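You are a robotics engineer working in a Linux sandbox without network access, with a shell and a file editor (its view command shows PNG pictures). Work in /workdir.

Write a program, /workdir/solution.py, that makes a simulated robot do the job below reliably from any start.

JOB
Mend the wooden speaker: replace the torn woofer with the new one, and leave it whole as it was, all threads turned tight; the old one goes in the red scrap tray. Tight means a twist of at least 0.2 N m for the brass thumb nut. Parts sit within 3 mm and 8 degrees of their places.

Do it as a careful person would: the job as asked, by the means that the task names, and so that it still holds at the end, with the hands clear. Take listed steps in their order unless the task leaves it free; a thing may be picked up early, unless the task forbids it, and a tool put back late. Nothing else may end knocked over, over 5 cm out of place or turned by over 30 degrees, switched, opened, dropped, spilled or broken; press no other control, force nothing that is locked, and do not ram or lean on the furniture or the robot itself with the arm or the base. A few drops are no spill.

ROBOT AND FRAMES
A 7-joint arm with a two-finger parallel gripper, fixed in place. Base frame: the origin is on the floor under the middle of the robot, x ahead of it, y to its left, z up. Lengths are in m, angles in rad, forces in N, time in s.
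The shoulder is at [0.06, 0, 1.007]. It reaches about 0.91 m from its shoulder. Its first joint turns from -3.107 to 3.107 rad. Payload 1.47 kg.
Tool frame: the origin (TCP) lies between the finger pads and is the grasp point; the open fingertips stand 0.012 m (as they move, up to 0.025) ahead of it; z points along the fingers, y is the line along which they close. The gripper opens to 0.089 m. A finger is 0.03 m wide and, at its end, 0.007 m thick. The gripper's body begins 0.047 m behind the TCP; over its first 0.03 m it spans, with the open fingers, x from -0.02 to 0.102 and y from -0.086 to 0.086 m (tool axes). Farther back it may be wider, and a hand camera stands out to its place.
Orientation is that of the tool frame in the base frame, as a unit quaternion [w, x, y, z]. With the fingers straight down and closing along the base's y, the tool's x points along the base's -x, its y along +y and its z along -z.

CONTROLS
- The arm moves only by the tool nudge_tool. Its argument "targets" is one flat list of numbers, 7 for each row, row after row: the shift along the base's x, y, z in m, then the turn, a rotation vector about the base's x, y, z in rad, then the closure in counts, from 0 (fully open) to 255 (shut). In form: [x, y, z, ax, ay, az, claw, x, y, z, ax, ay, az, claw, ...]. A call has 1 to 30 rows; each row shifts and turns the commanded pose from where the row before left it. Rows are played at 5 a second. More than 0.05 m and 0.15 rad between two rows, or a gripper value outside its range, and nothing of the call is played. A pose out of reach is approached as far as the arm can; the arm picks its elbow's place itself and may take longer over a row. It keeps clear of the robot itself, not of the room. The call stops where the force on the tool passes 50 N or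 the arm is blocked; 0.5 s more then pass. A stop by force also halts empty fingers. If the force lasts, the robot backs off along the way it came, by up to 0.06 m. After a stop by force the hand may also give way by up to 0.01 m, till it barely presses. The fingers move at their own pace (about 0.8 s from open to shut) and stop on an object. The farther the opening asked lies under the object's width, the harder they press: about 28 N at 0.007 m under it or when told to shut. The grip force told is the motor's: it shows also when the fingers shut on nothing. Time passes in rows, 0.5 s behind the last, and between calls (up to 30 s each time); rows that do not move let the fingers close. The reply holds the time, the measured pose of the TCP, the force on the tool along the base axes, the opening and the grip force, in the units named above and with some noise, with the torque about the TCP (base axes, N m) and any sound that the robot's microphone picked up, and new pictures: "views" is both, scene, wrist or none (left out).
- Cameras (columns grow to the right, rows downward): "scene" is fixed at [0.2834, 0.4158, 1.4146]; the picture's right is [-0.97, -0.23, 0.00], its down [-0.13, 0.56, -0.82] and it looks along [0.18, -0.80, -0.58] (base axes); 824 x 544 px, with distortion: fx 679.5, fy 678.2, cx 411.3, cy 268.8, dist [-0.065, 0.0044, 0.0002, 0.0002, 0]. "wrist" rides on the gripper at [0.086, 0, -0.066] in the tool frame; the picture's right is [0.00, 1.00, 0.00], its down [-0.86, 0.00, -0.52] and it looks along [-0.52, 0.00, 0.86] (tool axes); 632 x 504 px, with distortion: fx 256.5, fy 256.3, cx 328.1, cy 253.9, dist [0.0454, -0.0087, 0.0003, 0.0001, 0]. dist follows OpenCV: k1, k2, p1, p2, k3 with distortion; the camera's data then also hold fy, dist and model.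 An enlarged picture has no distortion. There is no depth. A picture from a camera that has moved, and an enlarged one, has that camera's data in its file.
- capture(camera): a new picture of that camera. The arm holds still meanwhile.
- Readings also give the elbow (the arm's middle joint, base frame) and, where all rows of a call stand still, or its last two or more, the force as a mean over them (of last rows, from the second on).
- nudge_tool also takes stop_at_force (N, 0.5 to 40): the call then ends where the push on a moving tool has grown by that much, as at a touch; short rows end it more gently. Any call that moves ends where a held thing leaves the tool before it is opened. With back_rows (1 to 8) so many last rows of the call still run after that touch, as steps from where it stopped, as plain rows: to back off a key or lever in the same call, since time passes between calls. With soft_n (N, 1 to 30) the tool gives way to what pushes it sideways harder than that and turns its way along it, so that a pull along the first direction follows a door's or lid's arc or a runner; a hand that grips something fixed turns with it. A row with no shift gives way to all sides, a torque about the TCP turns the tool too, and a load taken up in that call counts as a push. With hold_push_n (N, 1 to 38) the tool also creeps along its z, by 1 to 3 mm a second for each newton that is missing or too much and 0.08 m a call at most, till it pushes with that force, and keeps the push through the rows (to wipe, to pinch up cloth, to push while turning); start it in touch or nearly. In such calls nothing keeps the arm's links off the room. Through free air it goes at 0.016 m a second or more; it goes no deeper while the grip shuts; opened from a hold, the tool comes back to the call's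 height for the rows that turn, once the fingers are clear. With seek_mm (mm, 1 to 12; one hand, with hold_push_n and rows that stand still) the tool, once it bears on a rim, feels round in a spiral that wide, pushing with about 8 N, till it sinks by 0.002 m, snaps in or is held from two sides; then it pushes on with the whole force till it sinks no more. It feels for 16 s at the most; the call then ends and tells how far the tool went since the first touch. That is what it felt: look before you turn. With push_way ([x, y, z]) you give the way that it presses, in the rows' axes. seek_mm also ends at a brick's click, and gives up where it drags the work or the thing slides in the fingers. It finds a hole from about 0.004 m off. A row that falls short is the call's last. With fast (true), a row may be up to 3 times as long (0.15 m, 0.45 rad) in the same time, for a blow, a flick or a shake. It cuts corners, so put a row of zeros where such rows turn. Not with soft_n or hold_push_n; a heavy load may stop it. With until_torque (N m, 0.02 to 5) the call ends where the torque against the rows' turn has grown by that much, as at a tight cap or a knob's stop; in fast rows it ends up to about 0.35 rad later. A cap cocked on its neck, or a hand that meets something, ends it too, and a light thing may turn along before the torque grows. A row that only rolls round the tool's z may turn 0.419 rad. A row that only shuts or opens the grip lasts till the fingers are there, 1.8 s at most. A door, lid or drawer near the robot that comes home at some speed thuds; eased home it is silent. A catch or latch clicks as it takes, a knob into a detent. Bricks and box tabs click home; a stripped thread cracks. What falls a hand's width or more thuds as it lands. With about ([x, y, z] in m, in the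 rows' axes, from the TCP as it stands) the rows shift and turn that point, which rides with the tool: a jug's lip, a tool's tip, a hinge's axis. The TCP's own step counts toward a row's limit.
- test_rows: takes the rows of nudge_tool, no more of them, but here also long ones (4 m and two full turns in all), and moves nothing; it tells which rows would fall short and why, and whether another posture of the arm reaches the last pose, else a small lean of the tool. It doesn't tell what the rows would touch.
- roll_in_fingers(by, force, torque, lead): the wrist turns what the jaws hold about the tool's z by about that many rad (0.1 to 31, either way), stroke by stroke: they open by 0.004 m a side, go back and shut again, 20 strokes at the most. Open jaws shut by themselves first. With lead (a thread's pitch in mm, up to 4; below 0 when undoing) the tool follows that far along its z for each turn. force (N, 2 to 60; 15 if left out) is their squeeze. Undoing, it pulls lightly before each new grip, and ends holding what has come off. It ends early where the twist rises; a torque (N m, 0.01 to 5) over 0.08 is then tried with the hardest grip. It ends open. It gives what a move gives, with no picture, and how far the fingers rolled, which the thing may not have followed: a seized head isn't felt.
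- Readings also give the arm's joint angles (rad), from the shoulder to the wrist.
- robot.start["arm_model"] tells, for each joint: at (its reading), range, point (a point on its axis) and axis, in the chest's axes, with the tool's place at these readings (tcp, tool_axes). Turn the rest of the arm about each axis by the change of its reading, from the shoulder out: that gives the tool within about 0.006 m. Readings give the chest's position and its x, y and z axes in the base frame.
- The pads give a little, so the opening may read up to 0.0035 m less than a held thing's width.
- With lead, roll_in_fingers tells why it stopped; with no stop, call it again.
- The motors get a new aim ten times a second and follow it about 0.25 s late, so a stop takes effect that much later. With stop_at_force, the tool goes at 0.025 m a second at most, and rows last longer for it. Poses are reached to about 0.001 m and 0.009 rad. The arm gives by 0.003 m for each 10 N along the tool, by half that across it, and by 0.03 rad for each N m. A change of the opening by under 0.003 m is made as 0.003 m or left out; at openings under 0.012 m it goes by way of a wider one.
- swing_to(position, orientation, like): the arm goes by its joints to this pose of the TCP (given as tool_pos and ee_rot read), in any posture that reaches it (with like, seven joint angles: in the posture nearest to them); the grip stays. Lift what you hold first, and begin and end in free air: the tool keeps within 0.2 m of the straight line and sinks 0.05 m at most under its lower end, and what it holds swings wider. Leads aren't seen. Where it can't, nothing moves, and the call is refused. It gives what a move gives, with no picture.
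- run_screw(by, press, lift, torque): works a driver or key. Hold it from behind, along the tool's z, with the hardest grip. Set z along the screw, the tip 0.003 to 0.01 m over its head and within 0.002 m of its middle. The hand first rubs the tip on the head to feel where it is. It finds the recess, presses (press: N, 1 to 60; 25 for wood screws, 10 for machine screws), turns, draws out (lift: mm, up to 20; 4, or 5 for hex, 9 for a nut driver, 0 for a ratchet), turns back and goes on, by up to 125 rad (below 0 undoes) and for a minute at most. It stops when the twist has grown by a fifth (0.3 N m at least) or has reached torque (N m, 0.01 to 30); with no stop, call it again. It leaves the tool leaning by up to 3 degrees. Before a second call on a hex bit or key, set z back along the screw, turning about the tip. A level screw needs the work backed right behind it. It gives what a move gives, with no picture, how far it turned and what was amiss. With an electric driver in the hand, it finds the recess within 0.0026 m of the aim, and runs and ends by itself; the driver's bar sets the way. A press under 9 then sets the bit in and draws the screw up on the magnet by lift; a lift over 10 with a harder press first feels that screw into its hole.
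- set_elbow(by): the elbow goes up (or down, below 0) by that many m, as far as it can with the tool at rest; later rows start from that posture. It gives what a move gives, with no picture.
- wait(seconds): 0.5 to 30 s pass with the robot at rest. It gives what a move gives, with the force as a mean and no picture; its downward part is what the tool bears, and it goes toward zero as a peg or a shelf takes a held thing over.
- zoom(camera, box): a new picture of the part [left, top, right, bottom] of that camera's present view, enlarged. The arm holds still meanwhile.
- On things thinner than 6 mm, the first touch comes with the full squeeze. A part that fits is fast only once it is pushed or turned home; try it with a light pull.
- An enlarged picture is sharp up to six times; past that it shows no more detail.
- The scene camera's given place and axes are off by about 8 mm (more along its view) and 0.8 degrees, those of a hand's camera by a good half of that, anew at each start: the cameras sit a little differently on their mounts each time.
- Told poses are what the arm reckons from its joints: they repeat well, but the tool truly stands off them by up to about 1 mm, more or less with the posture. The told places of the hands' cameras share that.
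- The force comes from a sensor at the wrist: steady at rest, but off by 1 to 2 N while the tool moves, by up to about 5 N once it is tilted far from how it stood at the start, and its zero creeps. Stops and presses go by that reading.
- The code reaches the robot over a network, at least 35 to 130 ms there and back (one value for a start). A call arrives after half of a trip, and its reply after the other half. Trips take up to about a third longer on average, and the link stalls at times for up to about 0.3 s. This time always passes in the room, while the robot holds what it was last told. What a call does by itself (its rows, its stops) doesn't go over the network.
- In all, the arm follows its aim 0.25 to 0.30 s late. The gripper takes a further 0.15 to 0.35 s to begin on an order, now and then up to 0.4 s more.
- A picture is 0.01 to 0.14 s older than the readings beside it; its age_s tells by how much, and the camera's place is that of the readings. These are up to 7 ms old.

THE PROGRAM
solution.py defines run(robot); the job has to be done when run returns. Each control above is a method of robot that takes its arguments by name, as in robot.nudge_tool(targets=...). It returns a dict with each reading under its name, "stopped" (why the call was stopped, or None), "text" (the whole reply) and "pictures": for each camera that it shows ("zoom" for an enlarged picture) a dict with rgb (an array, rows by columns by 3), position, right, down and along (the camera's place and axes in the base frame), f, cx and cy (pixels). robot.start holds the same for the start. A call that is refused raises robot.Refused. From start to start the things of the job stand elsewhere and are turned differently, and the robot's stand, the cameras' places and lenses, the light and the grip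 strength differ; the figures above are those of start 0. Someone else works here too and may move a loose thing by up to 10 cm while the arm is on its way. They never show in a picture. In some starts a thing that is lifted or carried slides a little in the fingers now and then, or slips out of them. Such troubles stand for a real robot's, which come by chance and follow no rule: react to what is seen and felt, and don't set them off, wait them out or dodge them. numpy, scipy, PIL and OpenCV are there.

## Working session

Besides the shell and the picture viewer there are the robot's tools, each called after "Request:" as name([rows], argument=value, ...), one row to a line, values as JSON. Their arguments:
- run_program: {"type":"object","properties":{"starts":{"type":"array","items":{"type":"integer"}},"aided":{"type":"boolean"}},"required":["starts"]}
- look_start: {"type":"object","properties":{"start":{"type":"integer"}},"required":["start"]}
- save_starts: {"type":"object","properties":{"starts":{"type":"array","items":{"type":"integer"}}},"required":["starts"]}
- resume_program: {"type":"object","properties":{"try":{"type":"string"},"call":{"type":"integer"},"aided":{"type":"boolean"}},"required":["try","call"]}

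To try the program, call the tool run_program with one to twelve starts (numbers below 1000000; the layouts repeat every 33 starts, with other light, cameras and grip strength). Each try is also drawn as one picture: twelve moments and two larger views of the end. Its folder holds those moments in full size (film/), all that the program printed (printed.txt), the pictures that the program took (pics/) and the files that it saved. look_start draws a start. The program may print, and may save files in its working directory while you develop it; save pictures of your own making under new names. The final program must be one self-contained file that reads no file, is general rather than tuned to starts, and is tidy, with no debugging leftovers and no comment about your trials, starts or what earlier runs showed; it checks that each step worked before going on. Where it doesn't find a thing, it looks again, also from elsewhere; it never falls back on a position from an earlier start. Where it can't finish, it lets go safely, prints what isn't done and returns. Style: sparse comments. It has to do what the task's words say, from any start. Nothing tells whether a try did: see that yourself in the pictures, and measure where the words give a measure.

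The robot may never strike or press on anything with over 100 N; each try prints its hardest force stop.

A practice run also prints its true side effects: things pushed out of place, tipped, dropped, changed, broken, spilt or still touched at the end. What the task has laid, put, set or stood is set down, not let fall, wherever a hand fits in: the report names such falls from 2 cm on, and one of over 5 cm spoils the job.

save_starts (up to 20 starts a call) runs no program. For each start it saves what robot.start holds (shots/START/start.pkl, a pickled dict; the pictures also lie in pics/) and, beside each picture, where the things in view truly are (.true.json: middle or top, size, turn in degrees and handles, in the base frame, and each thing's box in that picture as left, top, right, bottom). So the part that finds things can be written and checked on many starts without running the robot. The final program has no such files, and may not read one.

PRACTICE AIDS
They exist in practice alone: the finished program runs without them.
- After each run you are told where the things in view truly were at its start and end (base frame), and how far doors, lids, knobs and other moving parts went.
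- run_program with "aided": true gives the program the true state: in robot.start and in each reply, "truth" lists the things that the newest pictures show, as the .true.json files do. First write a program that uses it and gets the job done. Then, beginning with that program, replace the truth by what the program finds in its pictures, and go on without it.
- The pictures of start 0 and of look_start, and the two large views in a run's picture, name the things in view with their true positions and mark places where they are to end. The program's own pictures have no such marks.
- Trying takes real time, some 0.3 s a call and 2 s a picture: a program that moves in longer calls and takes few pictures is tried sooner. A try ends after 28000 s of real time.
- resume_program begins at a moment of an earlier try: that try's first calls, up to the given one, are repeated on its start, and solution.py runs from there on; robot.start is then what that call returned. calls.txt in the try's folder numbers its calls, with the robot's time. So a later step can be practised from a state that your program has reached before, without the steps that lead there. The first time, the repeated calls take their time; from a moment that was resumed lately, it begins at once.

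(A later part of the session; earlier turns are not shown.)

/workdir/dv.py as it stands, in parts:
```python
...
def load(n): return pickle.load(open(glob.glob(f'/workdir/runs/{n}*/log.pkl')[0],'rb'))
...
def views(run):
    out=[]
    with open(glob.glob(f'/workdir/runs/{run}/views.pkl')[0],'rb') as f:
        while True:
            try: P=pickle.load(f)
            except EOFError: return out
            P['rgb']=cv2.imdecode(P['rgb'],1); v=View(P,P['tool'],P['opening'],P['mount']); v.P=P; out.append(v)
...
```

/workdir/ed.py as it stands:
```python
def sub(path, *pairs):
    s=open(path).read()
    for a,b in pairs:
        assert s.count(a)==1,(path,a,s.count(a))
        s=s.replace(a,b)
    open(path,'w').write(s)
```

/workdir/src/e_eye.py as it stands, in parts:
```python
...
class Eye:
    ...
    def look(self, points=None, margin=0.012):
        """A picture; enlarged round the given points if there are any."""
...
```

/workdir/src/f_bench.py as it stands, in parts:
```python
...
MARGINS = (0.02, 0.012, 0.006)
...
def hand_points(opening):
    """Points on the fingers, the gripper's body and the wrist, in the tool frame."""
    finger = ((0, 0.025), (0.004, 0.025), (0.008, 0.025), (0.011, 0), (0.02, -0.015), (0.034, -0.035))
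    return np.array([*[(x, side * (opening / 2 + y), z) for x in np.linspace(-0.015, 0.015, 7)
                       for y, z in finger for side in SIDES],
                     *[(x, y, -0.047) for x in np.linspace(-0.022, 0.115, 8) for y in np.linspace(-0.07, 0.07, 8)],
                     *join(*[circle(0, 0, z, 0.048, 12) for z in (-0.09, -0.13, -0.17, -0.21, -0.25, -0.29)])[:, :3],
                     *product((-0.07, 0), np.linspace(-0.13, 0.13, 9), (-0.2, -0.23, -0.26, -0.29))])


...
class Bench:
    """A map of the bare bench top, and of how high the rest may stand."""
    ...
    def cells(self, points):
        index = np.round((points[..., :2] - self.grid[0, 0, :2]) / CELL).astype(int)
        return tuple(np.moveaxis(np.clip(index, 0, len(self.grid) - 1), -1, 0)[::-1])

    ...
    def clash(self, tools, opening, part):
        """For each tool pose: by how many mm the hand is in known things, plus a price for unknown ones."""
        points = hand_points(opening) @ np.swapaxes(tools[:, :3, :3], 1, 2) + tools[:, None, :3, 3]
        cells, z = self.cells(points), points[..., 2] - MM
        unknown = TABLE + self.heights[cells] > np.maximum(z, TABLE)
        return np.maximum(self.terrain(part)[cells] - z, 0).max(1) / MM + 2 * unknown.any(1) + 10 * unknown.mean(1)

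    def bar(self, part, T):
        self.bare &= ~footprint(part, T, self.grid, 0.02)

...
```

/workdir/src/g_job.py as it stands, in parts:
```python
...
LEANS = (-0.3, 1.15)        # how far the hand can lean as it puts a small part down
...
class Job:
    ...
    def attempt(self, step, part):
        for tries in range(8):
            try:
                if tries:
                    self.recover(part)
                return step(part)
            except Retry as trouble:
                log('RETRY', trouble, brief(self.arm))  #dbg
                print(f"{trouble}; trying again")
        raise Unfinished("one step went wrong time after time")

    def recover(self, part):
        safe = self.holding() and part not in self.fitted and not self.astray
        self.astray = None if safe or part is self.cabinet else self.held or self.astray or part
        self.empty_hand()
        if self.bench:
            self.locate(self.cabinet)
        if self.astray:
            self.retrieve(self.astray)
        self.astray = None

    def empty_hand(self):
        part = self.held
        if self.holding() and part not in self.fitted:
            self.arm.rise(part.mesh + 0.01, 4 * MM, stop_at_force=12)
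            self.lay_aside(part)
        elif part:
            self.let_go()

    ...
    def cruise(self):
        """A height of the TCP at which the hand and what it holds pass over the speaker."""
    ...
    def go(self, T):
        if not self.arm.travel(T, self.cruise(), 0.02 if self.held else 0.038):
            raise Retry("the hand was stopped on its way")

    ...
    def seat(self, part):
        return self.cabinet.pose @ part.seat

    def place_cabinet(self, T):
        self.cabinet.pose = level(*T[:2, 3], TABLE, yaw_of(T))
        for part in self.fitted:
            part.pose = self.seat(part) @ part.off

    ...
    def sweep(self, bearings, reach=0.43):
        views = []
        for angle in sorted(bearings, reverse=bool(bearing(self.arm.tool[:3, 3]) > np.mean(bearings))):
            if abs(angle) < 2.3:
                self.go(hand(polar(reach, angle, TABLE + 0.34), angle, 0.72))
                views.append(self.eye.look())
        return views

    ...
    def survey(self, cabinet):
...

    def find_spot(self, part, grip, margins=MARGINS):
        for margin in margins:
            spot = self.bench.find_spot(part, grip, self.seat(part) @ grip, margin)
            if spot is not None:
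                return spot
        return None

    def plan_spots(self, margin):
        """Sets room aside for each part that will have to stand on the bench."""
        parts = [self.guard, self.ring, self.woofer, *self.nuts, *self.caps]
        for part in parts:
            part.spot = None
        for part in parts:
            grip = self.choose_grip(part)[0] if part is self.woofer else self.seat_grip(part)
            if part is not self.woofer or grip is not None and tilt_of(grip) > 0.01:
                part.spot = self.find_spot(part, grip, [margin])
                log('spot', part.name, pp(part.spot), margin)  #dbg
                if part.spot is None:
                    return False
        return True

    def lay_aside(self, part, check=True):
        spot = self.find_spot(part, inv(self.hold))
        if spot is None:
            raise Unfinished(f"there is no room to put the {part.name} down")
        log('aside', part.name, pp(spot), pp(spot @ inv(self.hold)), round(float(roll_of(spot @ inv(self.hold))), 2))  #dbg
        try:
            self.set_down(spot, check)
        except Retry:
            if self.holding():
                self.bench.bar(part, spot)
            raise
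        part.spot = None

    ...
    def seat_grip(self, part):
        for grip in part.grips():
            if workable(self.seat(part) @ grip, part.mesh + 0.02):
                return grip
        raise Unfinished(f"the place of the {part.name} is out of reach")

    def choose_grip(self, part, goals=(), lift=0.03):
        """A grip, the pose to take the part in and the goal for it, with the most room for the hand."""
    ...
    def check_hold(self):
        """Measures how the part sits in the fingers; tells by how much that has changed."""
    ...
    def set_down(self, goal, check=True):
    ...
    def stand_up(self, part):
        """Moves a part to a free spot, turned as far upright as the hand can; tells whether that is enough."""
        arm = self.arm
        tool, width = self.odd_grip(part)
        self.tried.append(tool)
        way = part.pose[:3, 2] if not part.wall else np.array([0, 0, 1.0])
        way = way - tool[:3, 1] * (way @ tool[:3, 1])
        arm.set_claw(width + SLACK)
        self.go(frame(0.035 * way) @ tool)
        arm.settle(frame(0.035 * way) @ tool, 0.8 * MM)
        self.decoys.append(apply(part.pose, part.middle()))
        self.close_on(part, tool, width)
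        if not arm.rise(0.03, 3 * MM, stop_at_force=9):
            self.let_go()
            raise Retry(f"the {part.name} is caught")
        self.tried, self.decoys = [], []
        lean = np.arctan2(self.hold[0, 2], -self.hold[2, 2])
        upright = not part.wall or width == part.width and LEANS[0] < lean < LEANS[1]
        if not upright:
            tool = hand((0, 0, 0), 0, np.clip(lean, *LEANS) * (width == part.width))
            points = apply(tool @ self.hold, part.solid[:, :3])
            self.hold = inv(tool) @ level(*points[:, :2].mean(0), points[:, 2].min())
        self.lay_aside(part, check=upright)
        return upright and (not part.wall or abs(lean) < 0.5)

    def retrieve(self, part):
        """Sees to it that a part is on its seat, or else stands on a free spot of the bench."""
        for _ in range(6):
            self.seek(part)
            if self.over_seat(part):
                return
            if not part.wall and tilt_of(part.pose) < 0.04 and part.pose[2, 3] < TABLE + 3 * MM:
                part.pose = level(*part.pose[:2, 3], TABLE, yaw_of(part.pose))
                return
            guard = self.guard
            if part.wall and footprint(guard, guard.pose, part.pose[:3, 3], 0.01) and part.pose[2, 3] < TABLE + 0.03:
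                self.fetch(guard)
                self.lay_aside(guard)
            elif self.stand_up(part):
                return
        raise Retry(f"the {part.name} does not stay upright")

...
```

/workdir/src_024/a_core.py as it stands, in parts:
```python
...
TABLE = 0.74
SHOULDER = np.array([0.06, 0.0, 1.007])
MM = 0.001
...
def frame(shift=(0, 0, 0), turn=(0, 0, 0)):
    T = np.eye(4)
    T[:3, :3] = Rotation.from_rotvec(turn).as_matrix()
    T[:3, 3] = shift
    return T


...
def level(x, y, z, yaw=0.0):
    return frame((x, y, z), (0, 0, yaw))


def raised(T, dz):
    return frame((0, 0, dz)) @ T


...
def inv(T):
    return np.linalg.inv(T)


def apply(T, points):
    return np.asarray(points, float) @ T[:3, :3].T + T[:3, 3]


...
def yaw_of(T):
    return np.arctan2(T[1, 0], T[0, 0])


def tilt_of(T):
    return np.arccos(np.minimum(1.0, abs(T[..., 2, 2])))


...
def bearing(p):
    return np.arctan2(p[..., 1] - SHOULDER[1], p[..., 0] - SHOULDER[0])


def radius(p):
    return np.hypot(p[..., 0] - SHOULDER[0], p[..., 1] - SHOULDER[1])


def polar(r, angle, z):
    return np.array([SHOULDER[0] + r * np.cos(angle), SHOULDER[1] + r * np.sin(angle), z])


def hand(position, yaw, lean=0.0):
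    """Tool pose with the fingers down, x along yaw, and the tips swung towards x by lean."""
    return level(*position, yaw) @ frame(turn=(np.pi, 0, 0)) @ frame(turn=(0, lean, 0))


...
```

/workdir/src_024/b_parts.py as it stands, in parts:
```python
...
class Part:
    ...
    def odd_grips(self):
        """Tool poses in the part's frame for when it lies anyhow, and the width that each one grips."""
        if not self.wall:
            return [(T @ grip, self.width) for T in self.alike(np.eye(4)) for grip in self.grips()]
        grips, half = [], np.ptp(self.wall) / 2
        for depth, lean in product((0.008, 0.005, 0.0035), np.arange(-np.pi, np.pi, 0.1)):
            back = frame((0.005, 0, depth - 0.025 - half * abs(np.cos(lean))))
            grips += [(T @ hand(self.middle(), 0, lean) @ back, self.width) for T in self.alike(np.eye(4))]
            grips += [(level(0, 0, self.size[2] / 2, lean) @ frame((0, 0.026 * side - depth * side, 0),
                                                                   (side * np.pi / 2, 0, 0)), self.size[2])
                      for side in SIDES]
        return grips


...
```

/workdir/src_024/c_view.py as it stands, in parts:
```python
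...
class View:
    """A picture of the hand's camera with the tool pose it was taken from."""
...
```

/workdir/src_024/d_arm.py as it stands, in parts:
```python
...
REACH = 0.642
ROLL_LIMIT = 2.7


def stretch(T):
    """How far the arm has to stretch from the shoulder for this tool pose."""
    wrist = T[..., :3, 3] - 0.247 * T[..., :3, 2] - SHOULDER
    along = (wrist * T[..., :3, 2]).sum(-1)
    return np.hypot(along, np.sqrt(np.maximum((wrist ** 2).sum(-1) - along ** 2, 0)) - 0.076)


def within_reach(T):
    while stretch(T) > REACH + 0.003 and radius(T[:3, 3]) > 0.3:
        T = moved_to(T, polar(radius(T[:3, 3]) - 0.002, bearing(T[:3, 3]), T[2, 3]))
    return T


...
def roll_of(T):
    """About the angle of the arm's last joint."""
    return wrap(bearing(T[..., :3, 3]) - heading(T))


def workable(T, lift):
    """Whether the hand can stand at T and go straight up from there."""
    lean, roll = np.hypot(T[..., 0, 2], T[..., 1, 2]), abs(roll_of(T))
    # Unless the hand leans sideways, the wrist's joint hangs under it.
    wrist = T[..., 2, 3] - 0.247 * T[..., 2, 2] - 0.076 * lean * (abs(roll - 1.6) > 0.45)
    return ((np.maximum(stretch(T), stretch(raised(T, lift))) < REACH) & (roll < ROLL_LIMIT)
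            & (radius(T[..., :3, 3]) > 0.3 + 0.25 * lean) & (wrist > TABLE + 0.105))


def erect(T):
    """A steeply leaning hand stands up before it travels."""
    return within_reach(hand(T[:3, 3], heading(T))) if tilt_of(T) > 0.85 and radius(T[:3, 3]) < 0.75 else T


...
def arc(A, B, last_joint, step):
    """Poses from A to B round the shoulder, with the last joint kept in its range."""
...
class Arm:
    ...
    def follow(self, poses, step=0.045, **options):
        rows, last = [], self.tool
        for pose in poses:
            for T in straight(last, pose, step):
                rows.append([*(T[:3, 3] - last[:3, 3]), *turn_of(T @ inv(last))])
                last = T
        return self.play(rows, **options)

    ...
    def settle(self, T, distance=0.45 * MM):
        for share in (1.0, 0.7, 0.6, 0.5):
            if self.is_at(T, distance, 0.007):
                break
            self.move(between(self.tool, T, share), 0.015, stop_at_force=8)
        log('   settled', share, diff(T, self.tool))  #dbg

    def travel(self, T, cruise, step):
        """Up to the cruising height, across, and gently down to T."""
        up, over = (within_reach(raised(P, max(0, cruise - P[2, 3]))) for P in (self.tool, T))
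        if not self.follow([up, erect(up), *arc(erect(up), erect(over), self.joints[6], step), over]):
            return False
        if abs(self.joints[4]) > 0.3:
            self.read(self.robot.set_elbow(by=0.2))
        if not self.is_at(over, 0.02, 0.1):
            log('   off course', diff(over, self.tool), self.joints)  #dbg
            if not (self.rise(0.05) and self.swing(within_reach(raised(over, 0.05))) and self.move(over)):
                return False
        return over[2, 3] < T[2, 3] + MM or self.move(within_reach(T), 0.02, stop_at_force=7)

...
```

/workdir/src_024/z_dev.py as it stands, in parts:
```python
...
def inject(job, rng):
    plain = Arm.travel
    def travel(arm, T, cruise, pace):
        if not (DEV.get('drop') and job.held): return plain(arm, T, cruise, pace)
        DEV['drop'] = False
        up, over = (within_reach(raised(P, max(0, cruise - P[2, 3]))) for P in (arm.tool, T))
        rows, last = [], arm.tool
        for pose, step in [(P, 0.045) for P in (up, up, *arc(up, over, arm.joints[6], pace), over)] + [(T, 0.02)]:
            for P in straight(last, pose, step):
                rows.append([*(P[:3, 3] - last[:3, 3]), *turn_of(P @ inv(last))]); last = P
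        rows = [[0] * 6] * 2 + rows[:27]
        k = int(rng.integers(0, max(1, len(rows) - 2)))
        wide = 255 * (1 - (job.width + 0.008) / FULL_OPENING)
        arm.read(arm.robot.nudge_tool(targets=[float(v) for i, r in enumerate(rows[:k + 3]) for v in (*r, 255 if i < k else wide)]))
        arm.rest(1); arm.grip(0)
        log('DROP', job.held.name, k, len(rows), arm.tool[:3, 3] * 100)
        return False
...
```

Request:
run_program(starts=[83,88,87,89], aided=true)

```text
start 83: the program ran to its end; ended at 7 s after 145 calls; force stops 0; side effects: none; picture: runs/026_start83/film.png
truly, at the start (base frame, m): speaker cabinet middle [0.461, 0.43, 0.796], turned -5.0 degrees; woofer middle [0.54, 0.638, 0.774], turned 126.0 degrees; clamp ring middle [0.425, 0.433, 0.832], turned -5.0 degrees; brass thumb nut middle [0.419, 0.364, 0.845], turned -5.0 degrees; brass thumb nut middle [0.431, 0.501, 0.845], turned -5.0 degrees; red terminal cap middle [0.501, 0.408, 0.836], turned -5.0 degrees; black terminal cap middle [0.504, 0.444, 0.836], turned -5.0 degrees; wire guard middle [0.461, 0.43, 0.852], turned -5.0 degrees; torn woofer middle [0.441, 0.431, 0.806], turned -5.0 degrees; scrap tray top [0.195, 0.56, 0.744], turned 0.0 degrees; red scrap tray middle [0.195, 0.56, 0.755], turned 0.0 degrees
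truly, at the end (base frame, m): speaker cabinet middle [0.461, 0.43, 0.796], turned -5.0 degrees; woofer middle [0.54, 0.638, 0.774], turned 126.0 degrees; clamp ring middle [0.425, 0.433, 0.832], turned -5.0 degrees; brass thumb nut middle [0.419, 0.364, 0.845], turned -5.0 degrees; brass thumb nut middle [0.431, 0.501, 0.845], turned -5.0 degrees; red terminal cap middle [0.501, 0.408, 0.836], turned -5.0 degrees; black terminal cap middle [0.504, 0.444, 0.836], turned -5.0 degrees; wire guard middle [0.461, 0.43, 0.852], turned -5.0 degrees; torn woofer middle [0.441, 0.431, 0.806], turned -5.0 degrees; scrap tray top [0.195, 0.56, 0.744], turned 0.0 degrees; red scrap tray middle [0.195, 0.56, 0.755], turned 0.0 degrees

start 88: the program ran to its end; ended at 8 s after 145 calls; force stops 0; side effects: none; picture: runs/026_start88/film.png
truly, at the start (base frame, m): speaker cabinet middle [0.381, 0.365, 0.796], turned 5.0 degrees; woofer middle [0.664, 0.513, 0.774], turned -114.0 degrees; clamp ring middle [0.345, 0.361, 0.832], turned 5.0 degrees; brass thumb nut middle [0.352, 0.292, 0.845], turned 5.0 degrees; brass thumb nut middle [0.339, 0.43, 0.845], turned 5.0 degrees; red terminal cap middle [0.425, 0.351, 0.836], turned 5.0 degrees; black terminal cap middle [0.421, 0.386, 0.836], turned 5.0 degrees; wire guard middle [0.381, 0.365, 0.852], turned 5.0 degrees; torn woofer middle [0.362, 0.363, 0.806], turned 5.0 degrees; scrap tray top [0.195, 0.56, 0.744], turned 0.0 degrees; blue channel board middle [-0.163, 0.55, 0.756], turned 0.0 degrees; red scrap tray middle [0.195, 0.56, 0.755], turned 0.0 degrees; green channel board middle [-0.227, 0.55, 0.756], turned 0.0 degrees; needle meter middle [-0.17, 0.655, 0.751], turned 0.0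 degrees
truly, at the end (base frame, m): speaker cabinet middle [0.381, 0.365, 0.796], turned 5.0 degrees; woofer middle [0.664, 0.513, 0.774], turned -114.0 degrees; clamp ring middle [0.345, 0.361, 0.832], turned 5.0 degrees; brass thumb nut middle [0.352, 0.292, 0.845], turned 5.0 degrees; brass thumb nut middle [0.339, 0.43, 0.845], turned 5.0 degrees; red terminal cap middle [0.425, 0.351, 0.836], turned 5.0 degrees; black terminal cap middle [0.421, 0.386, 0.836], turned 5.0 degrees; wire guard middle [0.381, 0.365, 0.852], turned 5.0 degrees; torn woofer middle [0.362, 0.363, 0.806], turned 5.0 degrees; scrap tray top [0.195, 0.56, 0.744], turned 0.0 degrees; blue channel board middle [-0.163, 0.55, 0.756], turned 0.0 degrees; red scrap tray middle [0.195, 0.56, 0.755], turned 0.0 degrees; green channel board middle [-0.227, 0.55, 0.756], turned 0.0 degrees; needle meter middle [-0.17, 0.655, 0.751], turned 0.0 degrees

start 87: the program ran to its end; ended at 15 s after 145 calls; force stops 0; side effects: none; picture: runs/026_start87/film.png
truly, at the start (base frame, m): speaker cabinet middle [0.464, -0.331, 0.796], turned -103.0 degrees; woofer middle [0.54, -0.589, 0.774], turned -16.0 degrees; clamp ring middle [0.472, -0.295, 0.832], turned -103.0 degrees; brass thumb nut middle [0.404, -0.281, 0.845], turned -103.0 degrees; brass thumb nut middle [0.539, -0.311, 0.845], turned -103.0 degrees; red terminal cap middle [0.437, -0.368, 0.836], turned -103.0 degrees; black terminal cap middle [0.472, -0.376, 0.836], turned -103.0 degrees; wire guard middle [0.464, -0.331, 0.852], turned -103.0 degrees; torn woofer middle [0.468, -0.312, 0.806], turned -103.0 degrees; scrap tray top [0.56, -0.095, 0.744], turned -90.0 degrees; red scrap tray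 middle [0.56, -0.095, 0.755], turned -90.0 degrees; blue channel board middle [0.55, 0.263, 0.756], turned -90.0 degrees; green channel board middle [0.55, 0.327, 0.756], turned -90.0 degrees; needle meter middle [0.655, 0.27, 0.751], turned -90.0 degrees
truly, at the end (base frame, m): speaker cabinet middle [0.464, -0.331, 0.796], turned -103.0 degrees; woofer middle [0.54, -0.589, 0.774], turned -16.0 degrees; clamp ring middle [0.472, -0.295, 0.832], turned -103.0 degrees; brass thumb nut middle [0.404, -0.281, 0.845], turned -103.0 degrees; brass thumb nut middle [0.539, -0.311, 0.845], turned -103.0 degrees; red terminal cap middle [0.437, -0.368, 0.836], turned -103.0 degrees; black terminal cap middle [0.472, -0.376, 0.836], turned -103.0 degrees; wire guard middle [0.464, -0.331, 0.852], turned -103.0 degrees; torn woofer middle [0.468, -0.312, 0.806], turned -103.0 degrees; scrap tray top [0.56, -0.095, 0.744], turned -90.0 degrees; red scrap tray middle [0.56, -0.095, 0.755], turned -90.0 degrees; blue channel board middle [0.55, 0.263, 0.756], turned -90.0 degrees; green channel board middle [0.55, 0.327, 0.756], turned -90.0 degrees; needle meter middle [0.655, 0.27, 0.751], turned -90.0 degrees

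start 89: the program ran to its end; ended at 15 s after 145 calls; force stops 0; side effects: none; picture: runs/026_start89/film.png
truly, at the start (base frame, m): speaker cabinet middle [0.667, 0.038, 0.796], turned -56.0 degrees; woofer middle [0.906, -0.104, 0.774], turned 101.0 degrees; clamp ring middle [0.646, 0.068, 0.832], turned -56.0 degrees; brass thumb nut middle [0.589, 0.029, 0.845], turned -56.0 degrees; brass thumb nut middle [0.703, 0.107, 0.845], turned -56.0 degrees; red terminal cap middle [0.676, -0.006, 0.836], turned -56.0 degrees; black terminal cap middle [0.705, 0.014, 0.836], turned -56.0 degrees; wire guard middle [0.667, 0.038, 0.852], turned -56.0 degrees; torn woofer middle [0.656, 0.055, 0.806], turned -56.0 degrees; scrap tray top [0.675, 0.329, 0.744], turned -45.0 degrees
truly, at the end (base frame, m): speaker cabinet middle [0.667, 0.038, 0.796], turned -56.0 degrees; woofer middle [0.906, -0.104, 0.774], turned 101.0 degrees; clamp ring middle [0.646, 0.068, 0.832], turned -56.0 degrees; brass thumb nut middle [0.589, 0.029, 0.845], turned -56.0 degrees; brass thumb nut middle [0.703, 0.107, 0.845], turned -56.0 degrees; red terminal cap middle [0.676, -0.006, 0.836], turned -56.0 degrees; black terminal cap middle [0.705, 0.014, 0.836], turned -56.0 degrees; wire guard middle [0.667, 0.038, 0.852], turned -56.0 degrees; torn woofer middle [0.656, 0.055, 0.806], turned -56.0 degrees; scrap tray top [0.675, 0.329, 0.744], turned -45.0 degrees
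```

```bash
cd /workdir && head -c 2300 runs/026_start83/log.txt; for s in 83 88 87 89; do echo; grep '^b0\|^0\.[0-9][0-9]* [01]' runs/026_start$s/log.txt; done
```

```text
b0 1.25 [0.81 0.09 1.5 ]
-2.8 ['stopped', 'text', 'every row is in reach', 'truth', 'pictures'] every row is in reach
0.38 0.77 0 ..........................x.x
2.8  would fall short: row 12 (row 12: the arm would meet the robot's body; short by 0.052 m and 0.105 rad; another posture of the arm reaches the last pose)
0.5 0.77 0 ............................x
0.65 0.77 0 ............................x
0.45 0.81 0.4 ..........................x.x
0.43 1.08 0.72 .........................xxxx

b0 1.25 [0.81 0.09 1.5 ]
0.38 0.77 0 ..........................x.x
0.5 0.77 0 ............................x
0.65 0.77 0 ............................x
0.45 0.81 0.4 ..........................x.x
0.43 1.08 0.72 .........................xxxx

b0 1.70 [1.   0.06 1.38]
0.38 0.77 0 ..........................xxx
0.5 0.77 0 ...........................xx
0.65 0.77 0 ...........................xx
0.45 0.81 0.4 .........................xxxx
0.43 1.08 0.72 .........................xxxx

b0 0.21 [ 0.14 -0.72  1.58]
0.38 0.77 0 ..........................xxx
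0.5 0.77 0 ...........................xx
0.65 0.77 0 ...........................xx
0.45 0.81 0.4 ..........................xxx
0.43 1.08 0.72 .........................xxxx

b0 -0.65 [ 1.27 -0.44  1.47]
0.38 0.77 0 ..........................xxx
0.5 0.77 0 ...........................xx
0.65 0.77 0 ...........................xx
0.45 0.81 0.4 ..........................xxx
0.43 1.08 0.72 .........................xxxx
```

```bash
cd /workdir && python - <<'E'
from ed import sub
sub('src/d_arm.py',
('ROLL_LIMIT = 2.7\n','ROLL_LIMIT = 2.7\nSWEEP_LIMIT = 1.93          # beyond this bearing the folded arm meets the robot\'s own body\n'),
('''def stretch(T):
    """How far the arm has to stretch from the shoulder for this tool pose."""
    wrist = T[..., :3, 3] - 0.247 * T[..., :3, 2] - SHOULDER
''','''def wrist_of(T):
    return T[..., :3, 3] - 0.247 * T[..., :3, 2]


def stretch(T):
    """How far the arm has to stretch from the shoulder for this tool pose."""
    wrist = wrist_of(T) - SHOULDER
'''),
('''    lean, roll = np.hypot(T[..., 0, 2], T[..., 1, 2]), abs(roll_of(T))
    # Unless the hand leans sideways, the wrist's joint hangs under it.
    wrist = T[..., 2, 3] - 0.247 * T[..., 2, 2] - 0.076 * lean * (abs(roll - 1.6) > 0.45)
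    return ((np.maximum(stretch(T), stretch(raised(T, lift))) < REACH) & (roll < ROLL_LIMIT)
            & (radius(T[..., :3, 3]) > 0.3 + 0.25 * lean) & (wrist > TABLE + 0.105))
''','''    lean, roll, wrist = np.hypot(T[..., 0, 2], T[..., 1, 2]), abs(roll_of(T)), wrist_of(T)
    # Unless the hand leans sideways, the wrist's joint hangs under it.
    joint = wrist[..., 2] - 0.076 * lean * (abs(roll - 1.6) > 0.45)
    return ((np.maximum(stretch(T), stretch(raised(T, lift))) < REACH) & (roll < ROLL_LIMIT)
            & (radius(T[..., :3, 3]) > 0.3 + 0.25 * lean) & (joint > TABLE + 0.105)
            & (abs(bearing(wrist)) < SWEEP_LIMIT + np.interp(radius(wrist), (0.33, 0.55), (0, 0.35))))
'''),
('''    def travel(self, T, cruise, step):
        """Up to the cruising height, across, and gently down to T."""
        up, over = (within_reach(raised(P, max(0, cruise - P[2, 3]))) for P in (self.tool, T))
        if not self.follow([up, erect(up), *arc(erect(up), erect(over), self.joints[6], step), over]):
            return False
''','''    def route(self, T, cruise, step, headroom):
        """Poses up to the cruising height and across to T; lower wherever headroom allows."""
        up, over = (within_reach(raised(P, max(0, cruise - P[2, 3]))) for P in (self.tool, T))
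        way = np.array([up, erect(up), *arc(erect(up), erect(over), self.joints[6], step), over])
        if headroom:
            heights = np.r_[self.height, way[:, 2, 3] - np.maximum(headroom(way), 0), T[2, 3]]
            rising, falling = np.maximum.accumulate(heights), np.maximum.accumulate(heights[::-1])[::-1]
            way[:, 2, 3] = np.minimum(rising, falling)[1:-1]
        return way

    def travel(self, T, cruise, step, headroom=None):
        """Up, across, and gently down to T."""
        way = self.route(T, cruise, step, headroom)
        over = way[-1]
        if not self.follow(way):
            return False
'''))
sub('src/f_bench.py',
('np.linspace(-0.022, 0.115, 8)','np.linspace(-0.038, 0.115, 9)'),
('''    def bar(self, part, T):''','''    def headroom(self, tools, part, hold):
        """For each tool pose: by how much it can be lowered with the hand and what it holds well clear of things."""
        points = np.vstack([hand_points(part.width), apply(hold, part.solid[:, :3])])
        points = points @ np.swapaxes(tools[:, :3, :3], 1, 2) + tools[:, None, :3, 3]
        relief = ndimage.maximum_filter(self.relief(part), 11)
        return (points[..., 2] - TABLE - relief[self.cells(points)]).min(1) - 0.022

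    def bar(self, part, T):'''))
sub('src/b_parts.py',
('''        for depth, lean in product((0.008, 0.005, 0.0035), np.arange(-np.pi, np.pi, 0.1)):
            back = frame((0.005, 0, depth - 0.025 - half * abs(np.cos(lean))))
''','''        for (depth, aside), lean in product(((0.008, 0.005), (0.005, 0.005), (0.0035, 0.005), (0.005, 0.015),
                                             (0.005, -0.015)), np.arange(-np.pi, np.pi, 0.1)):
            if abs(aside) * abs(np.cos(lean)) > 0.011:
                continue
            back = frame((aside, 0, depth - 0.025 - half * abs(np.cos(lean))))
'''))
sub('src/g_job.py',
('''                if tries:
                    self.recover(part)''','''                if tries:
                    self.recover(part, tries > 2)'''),
('''    def recover(self, part):
''','''    def recover(self, part, move):
'''),
('            self.retrieve(self.astray)\n','            self.retrieve(self.astray, move)\n'),
('''        if not self.arm.travel(T, self.cruise(), 0.02 if self.held else 0.038):
''','''        """Travels to T; a small part, which would roll far if it fell, is carried low."""
        part = self.held
        headroom = (lambda tools: self.bench.headroom(tools, part, self.hold)) if part and part.wall else None
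        if not self.arm.travel(T, self.cruise(), 0.02 if part else 0.038, headroom):
'''),
('''        for angle in sorted(bearings, reverse=bool(bearing(self.arm.tool[:3, 3]) > np.mean(bearings))):
            if abs(angle) < 2.3:
                self.go(hand(polar(reach, angle, TABLE + 0.34), angle, 0.72))
                views.append(self.eye.look())
''','''        for angle in sorted(set(np.clip(bearings, -SWEEP_LIMIT, SWEEP_LIMIT)),
                            reverse=bool(bearing(self.arm.tool[:3, 3]) > np.mean(bearings))):
            self.go(hand(polar(reach, angle, TABLE + 0.34), angle, 0.72))
            views.append(self.eye.look())
'''),
('''    def find_spot(self, part, grip, margins=MARGINS):
        for margin in margins:
            spot = self.bench.find_spot(part, grip, self.seat(part) @ grip, margin)
            if spot is not None:
                return spot
        return None

''',''),
('part.spot = self.find_spot(part, grip, [margin])','part.spot = self.bench.find_spot(part, grip, self.seat(part) @ grip, margin)'),
('''    def lay_aside(self, part, check=True):
        spot = self.find_spot(part, inv(self.hold))
        if spot is None:
''','''    def lay_aside(self, part, upright=True):
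        near = self.seat(part) @ inv(self.hold) if upright else self.arm.tool
        spots = (self.bench.find_spot(part, inv(self.hold), near, margin) for margin in MARGINS)
        spot = next((spot for spot in spots if spot is not None), None)
        if spot is None:
'''),
('            self.set_down(spot, check)\n','            self.set_down(spot, upright)\n'),
('''        part = self.held
        self.go(raised(goal, 0.04) @ inv(self.hold))
        if check and self.check_hold() > 1.5 * MM:
            self.arm.settle(raised(goal, 0.04) @ inv(self.hold), MM)
''','''        part = self.held
        over = raised(goal, 0.025 if part.wall else 0.04)
        self.go(over @ inv(self.hold))
        if check and self.check_hold() > 1.5 * MM:
            self.arm.settle(over @ inv(self.hold), MM)
'''),
('''        upright = not part.wall or width == part.width and LEANS[0] < lean < LEANS[1]
        if not upright:
            tool = hand((0, 0, 0), 0, np.clip(lean, *LEANS) * (width == part.width))
            points = apply(tool @ self.hold, part.solid[:, :3])
            self.hold = inv(tool) @ level(*points[:, :2].mean(0), points[:, 2].min())
        self.lay_aside(part, check=upright)
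        return upright and (not part.wall or abs(lean) < 0.5)

    def retrieve(self, part):
        """Sees to it that a part is on its seat, or else stands on a free spot of the bench."""
''','''        upright = not part.wall or width == part.width and LEANS[0] < lean < 0.5
        upright = upright and apply(inv(self.hold), hand_points(width))[:, 2].min() > -MM
        if part.wall and not upright:
            tool = hand((0, 0, 0), 0, np.clip(lean, *LEANS) * (width == part.width))
            points = apply(tool @ self.hold, part.solid[:, :3])
            lowest = min(points[:, 2].min(), apply(tool, hand_points(width))[:, 2].min())
            self.hold = inv(tool) @ level(*points[:, :2].mean(0), lowest)
        self.lay_aside(part, upright or not part.wall)
        return upright or not part.wall

    def stands_free(self, part):
        grip, pose, _ = self.choose_grip(part, [self.seat(part)], part.mesh + 0.02)
        return grip is not None and not self.bench.clash(np.array([pose @ grip]), part.opening + 0.01, part)[0]

    def retrieve(self, part, move):
        """Sees to it that a part is on its seat, or else stands free on the bench; if asked, on another spot."""
'''),
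('''            if not part.wall and tilt_of(part.pose) < 0.04 and part.pose[2, 3] < TABLE + 3 * MM:
                part.pose = level(*part.pose[:2, 3], TABLE, yaw_of(part.pose))
                return
''','''            if part.pose[2, 2] > (0.99 if part.wall else 0.999) and part.pose[2, 3] < TABLE + 3 * MM:
                part.pose = level(*part.pose[:2, 3], TABLE, yaw_of(part.pose))
                if not part.wall or not move and self.stands_free(part):
                    return
'''))
sub('src/z_dev.py',
('def travel(arm, T, cruise, pace):','def travel(arm, T, cruise, pace, headroom=None):'),
('return plain(arm, T, cruise, pace)','return plain(arm, T, cruise, pace, headroom)'),
('''        up, over = (within_reach(raised(P, max(0, cruise - P[2, 3]))) for P in (arm.tool, T))
''',''),
('for P in (up, up, *arc(up, over, arm.joints[6], pace), over)]','for P in arm.route(T, cruise, pace, headroom)]'),
('k = int(rng.integers(0, max(1, len(rows) - 2)))','k = int(rng.integers(3, max(4, min(16, len(rows) - 2))))'))
E
sed -n '/def stand_up/,/return upright/p' src/g_job.py
```

```text
    def stand_up(self, part):
        """Moves a part to a free spot, turned as far upright as the hand can; tells whether that is enough."""
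        arm = self.arm
        tool, width = self.odd_grip(part)
        self.tried.append(tool)
        way = part.pose[:3, 2] if not part.wall else np.array([0, 0, 1.0])
        way = way - tool[:3, 1] * (way @ tool[:3, 1])
        arm.set_claw(width + SLACK)
        self.go(frame(0.035 * way) @ tool)
        arm.settle(frame(0.035 * way) @ tool, 0.8 * MM)
        self.decoys.append(apply(part.pose, part.middle()))
        self.close_on(part, tool, width)
        if not arm.rise(0.03, 3 * MM, stop_at_force=9):
            self.let_go()
            raise Retry(f"the {part.name} is caught")
        self.tried, self.decoys = [], []
        lean = np.arctan2(self.hold[0, 2], -self.hold[2, 2])
        upright = not part.wall or width == part.width and LEANS[0] < lean < 0.5
        upright = upright and apply(inv(self.hold), hand_points(width))[:, 2].min() > -MM
        if part.wall and not upright:
            tool = hand((0, 0, 0), 0, np.clip(lean, *LEANS) * (width == part.width))
            points = apply(tool @ self.hold, part.solid[:, :3])
            lowest = min(points[:, 2].min(), apply(tool, hand_points(width))[:, 2].min())
            self.hold = inv(tool) @ level(*points[:, :2].mean(0), lowest)
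        self.lay_aside(part, upright or not part.wall)
        return upright or not part.wall
```

```bash
cd /workdir && python - <<'E'
from ed import sub
sub('src/g_job.py',
('''        lean = np.arctan2(self.hold[0, 2], -self.hold[2, 2])
        upright = not part.wall or width == part.width and LEANS[0] < lean < 0.5
        upright = upright and apply(inv(self.hold), hand_points(width))[:, 2].min() > -MM
        if part.wall and not upright:
''','''        lean, fingers = np.arctan2(self.hold[0, 2], -self.hold[2, 2]), hand_points(width)
        upright = not part.wall or (width == part.width and LEANS[0] < lean < 0.5
                                    and apply(inv(self.hold), fingers)[:, 2].min() > -MM)
        if not upright:
'''),
('apply(tool, hand_points(width))[:, 2].min())','apply(tool, fingers)[:, 2].min())'),
('''        self.lay_aside(part, upright or not part.wall)
        return upright or not part.wall
''','''        self.lay_aside(part, upright)
        return upright
'''))
E
./build.sh dev None; export OMP_NUM_THREADS=1; python t13.py 17 22 21 4 30 2>/dev/null
cat > t27.py <<'E'
from dv import *
F=pickle.load(open('found.pkl','rb'))
for s in (11,17):
    D=pickle.load(open(glob.glob(f'/workdir/runs/01[234]_start{s}/survey.pkl')[0],'rb'))
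    job=Job(types.SimpleNamespace(start=D['start'])); eye=job.eye
    V=[View(P,P['tool'],.089,eye.mount) for P in D['views']]
    job.place_cabinet(F[s]['speaker cabinet']); job.woofer.pose,job.tray.pose=F[s]['woofer'],F[s]['scrap tray']
    B=job.bench=Bench(eye,V,job.cabinet,job.tray,job.things); job.plan_spots(.02)
    g=job.guard; job.fitted.remove(g); g.pose=g.spot
    for p in (*job.caps,*job.nuts):
        G=job.seat_grip(p); job.held,job.hold=p,inv(G); job.arm.tool=raised(job.seat(p)@G,p.mesh+.01); job.arm.joints[6]=roll_of(job.arm.tool)
        t0=time.time(); w=job.arm.route(raised(p.spot,.025)@G,job.cruise(),.02,lambda t:B.headroom(t,p,job.hold))
        print(s,p.name,np.round((w[:,2,3]-TABLE-G[2,3])*100).astype(int).tolist(),'%.2fs'%(time.time()-t0))
E
python t27.py
```

```text
1906 solution.py
17 0.02 7 [0.14, 0.13, 0.38, 0.38, 0.13, 0.47, 0.26] [0.67, 0.24, 0.18, 0.21, 0.21, 0.4, 0.5]
22 0.02 7 [0.13, 0.35, 0.19, 0.19, 0.3, 0.39, 0.23] [0.23, 0.23, 0.18, 0.26, 0.2, 0.45, 0.42]
21 0.02 7 [0.19, 0.4, 0.21, 0.13, 0.17, 0.15, 0.27] [0.72, 0.54, 0.22, 0.16, 0.19, 0.25, 0.47]
4 0.02 6 [0.14, 0.3, 0.33, 0.16, 0.31, 0.19] [0.41, 0.17, 0.21, 0.17, 0.26, 0.36]
30 0.02 6 [0.14, 0.29, 0.38, 0.22, 0.15, 0.36] [0.23, 0.32, 0.37, 0.2, 0.2, 0.24]
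11 red cap [13, 13, 13, 13, 13, 13, 13, 13, 13, 13, 13, 13, 13, 13, 13, 13] 0.01s
11 black cap [13, 13, 13, 13, 13, 13, 13, 13, 13, 13, 13, 13, 13, 13, 9, 9, 9, 9, 9, 8, 8, 8, 8, 8, 8, 8, 8, 8, 8, 8, 8, 8, 8, 8, 8, 8, 7, 7] 0.01s
11 thumb nut [12, 12, 12, 12, 12, 12, 12, 12, 12, 12, 12, 12, 12, 12, 12, 12, 12, 12] 0.01s
11 thumb nut [12, 12, 12, 12, 12, 12, 12, 12, 12, 9, 8, 8, 8, 8, 8, 8, 8, 8, 8, 8, 8, 8, 8, 8, 8, 8] 0.01s
17 red cap [13, 13, 13, 13, 13, 13, 13, 13, 13, 13, 13, 13] 0.01s
17 black cap [13, 13, 13, 13, 13, 13, 13, 13, 13, 13, 13, 13, 13, 13, 13, 13, 13, 13, 13, 13, 13, 13, 13, 13, 13, 13, 13] 0.01s
17 thumb nut [12, 12, 12, 12, 12, 12, 7, 6, 6] 0.01s
17 thumb nut [12, 12, 12, 12, 12, 12, 12, 12, 12, 12, 12, 12, 12, 12, 9, 7, 7] 0.01s
```

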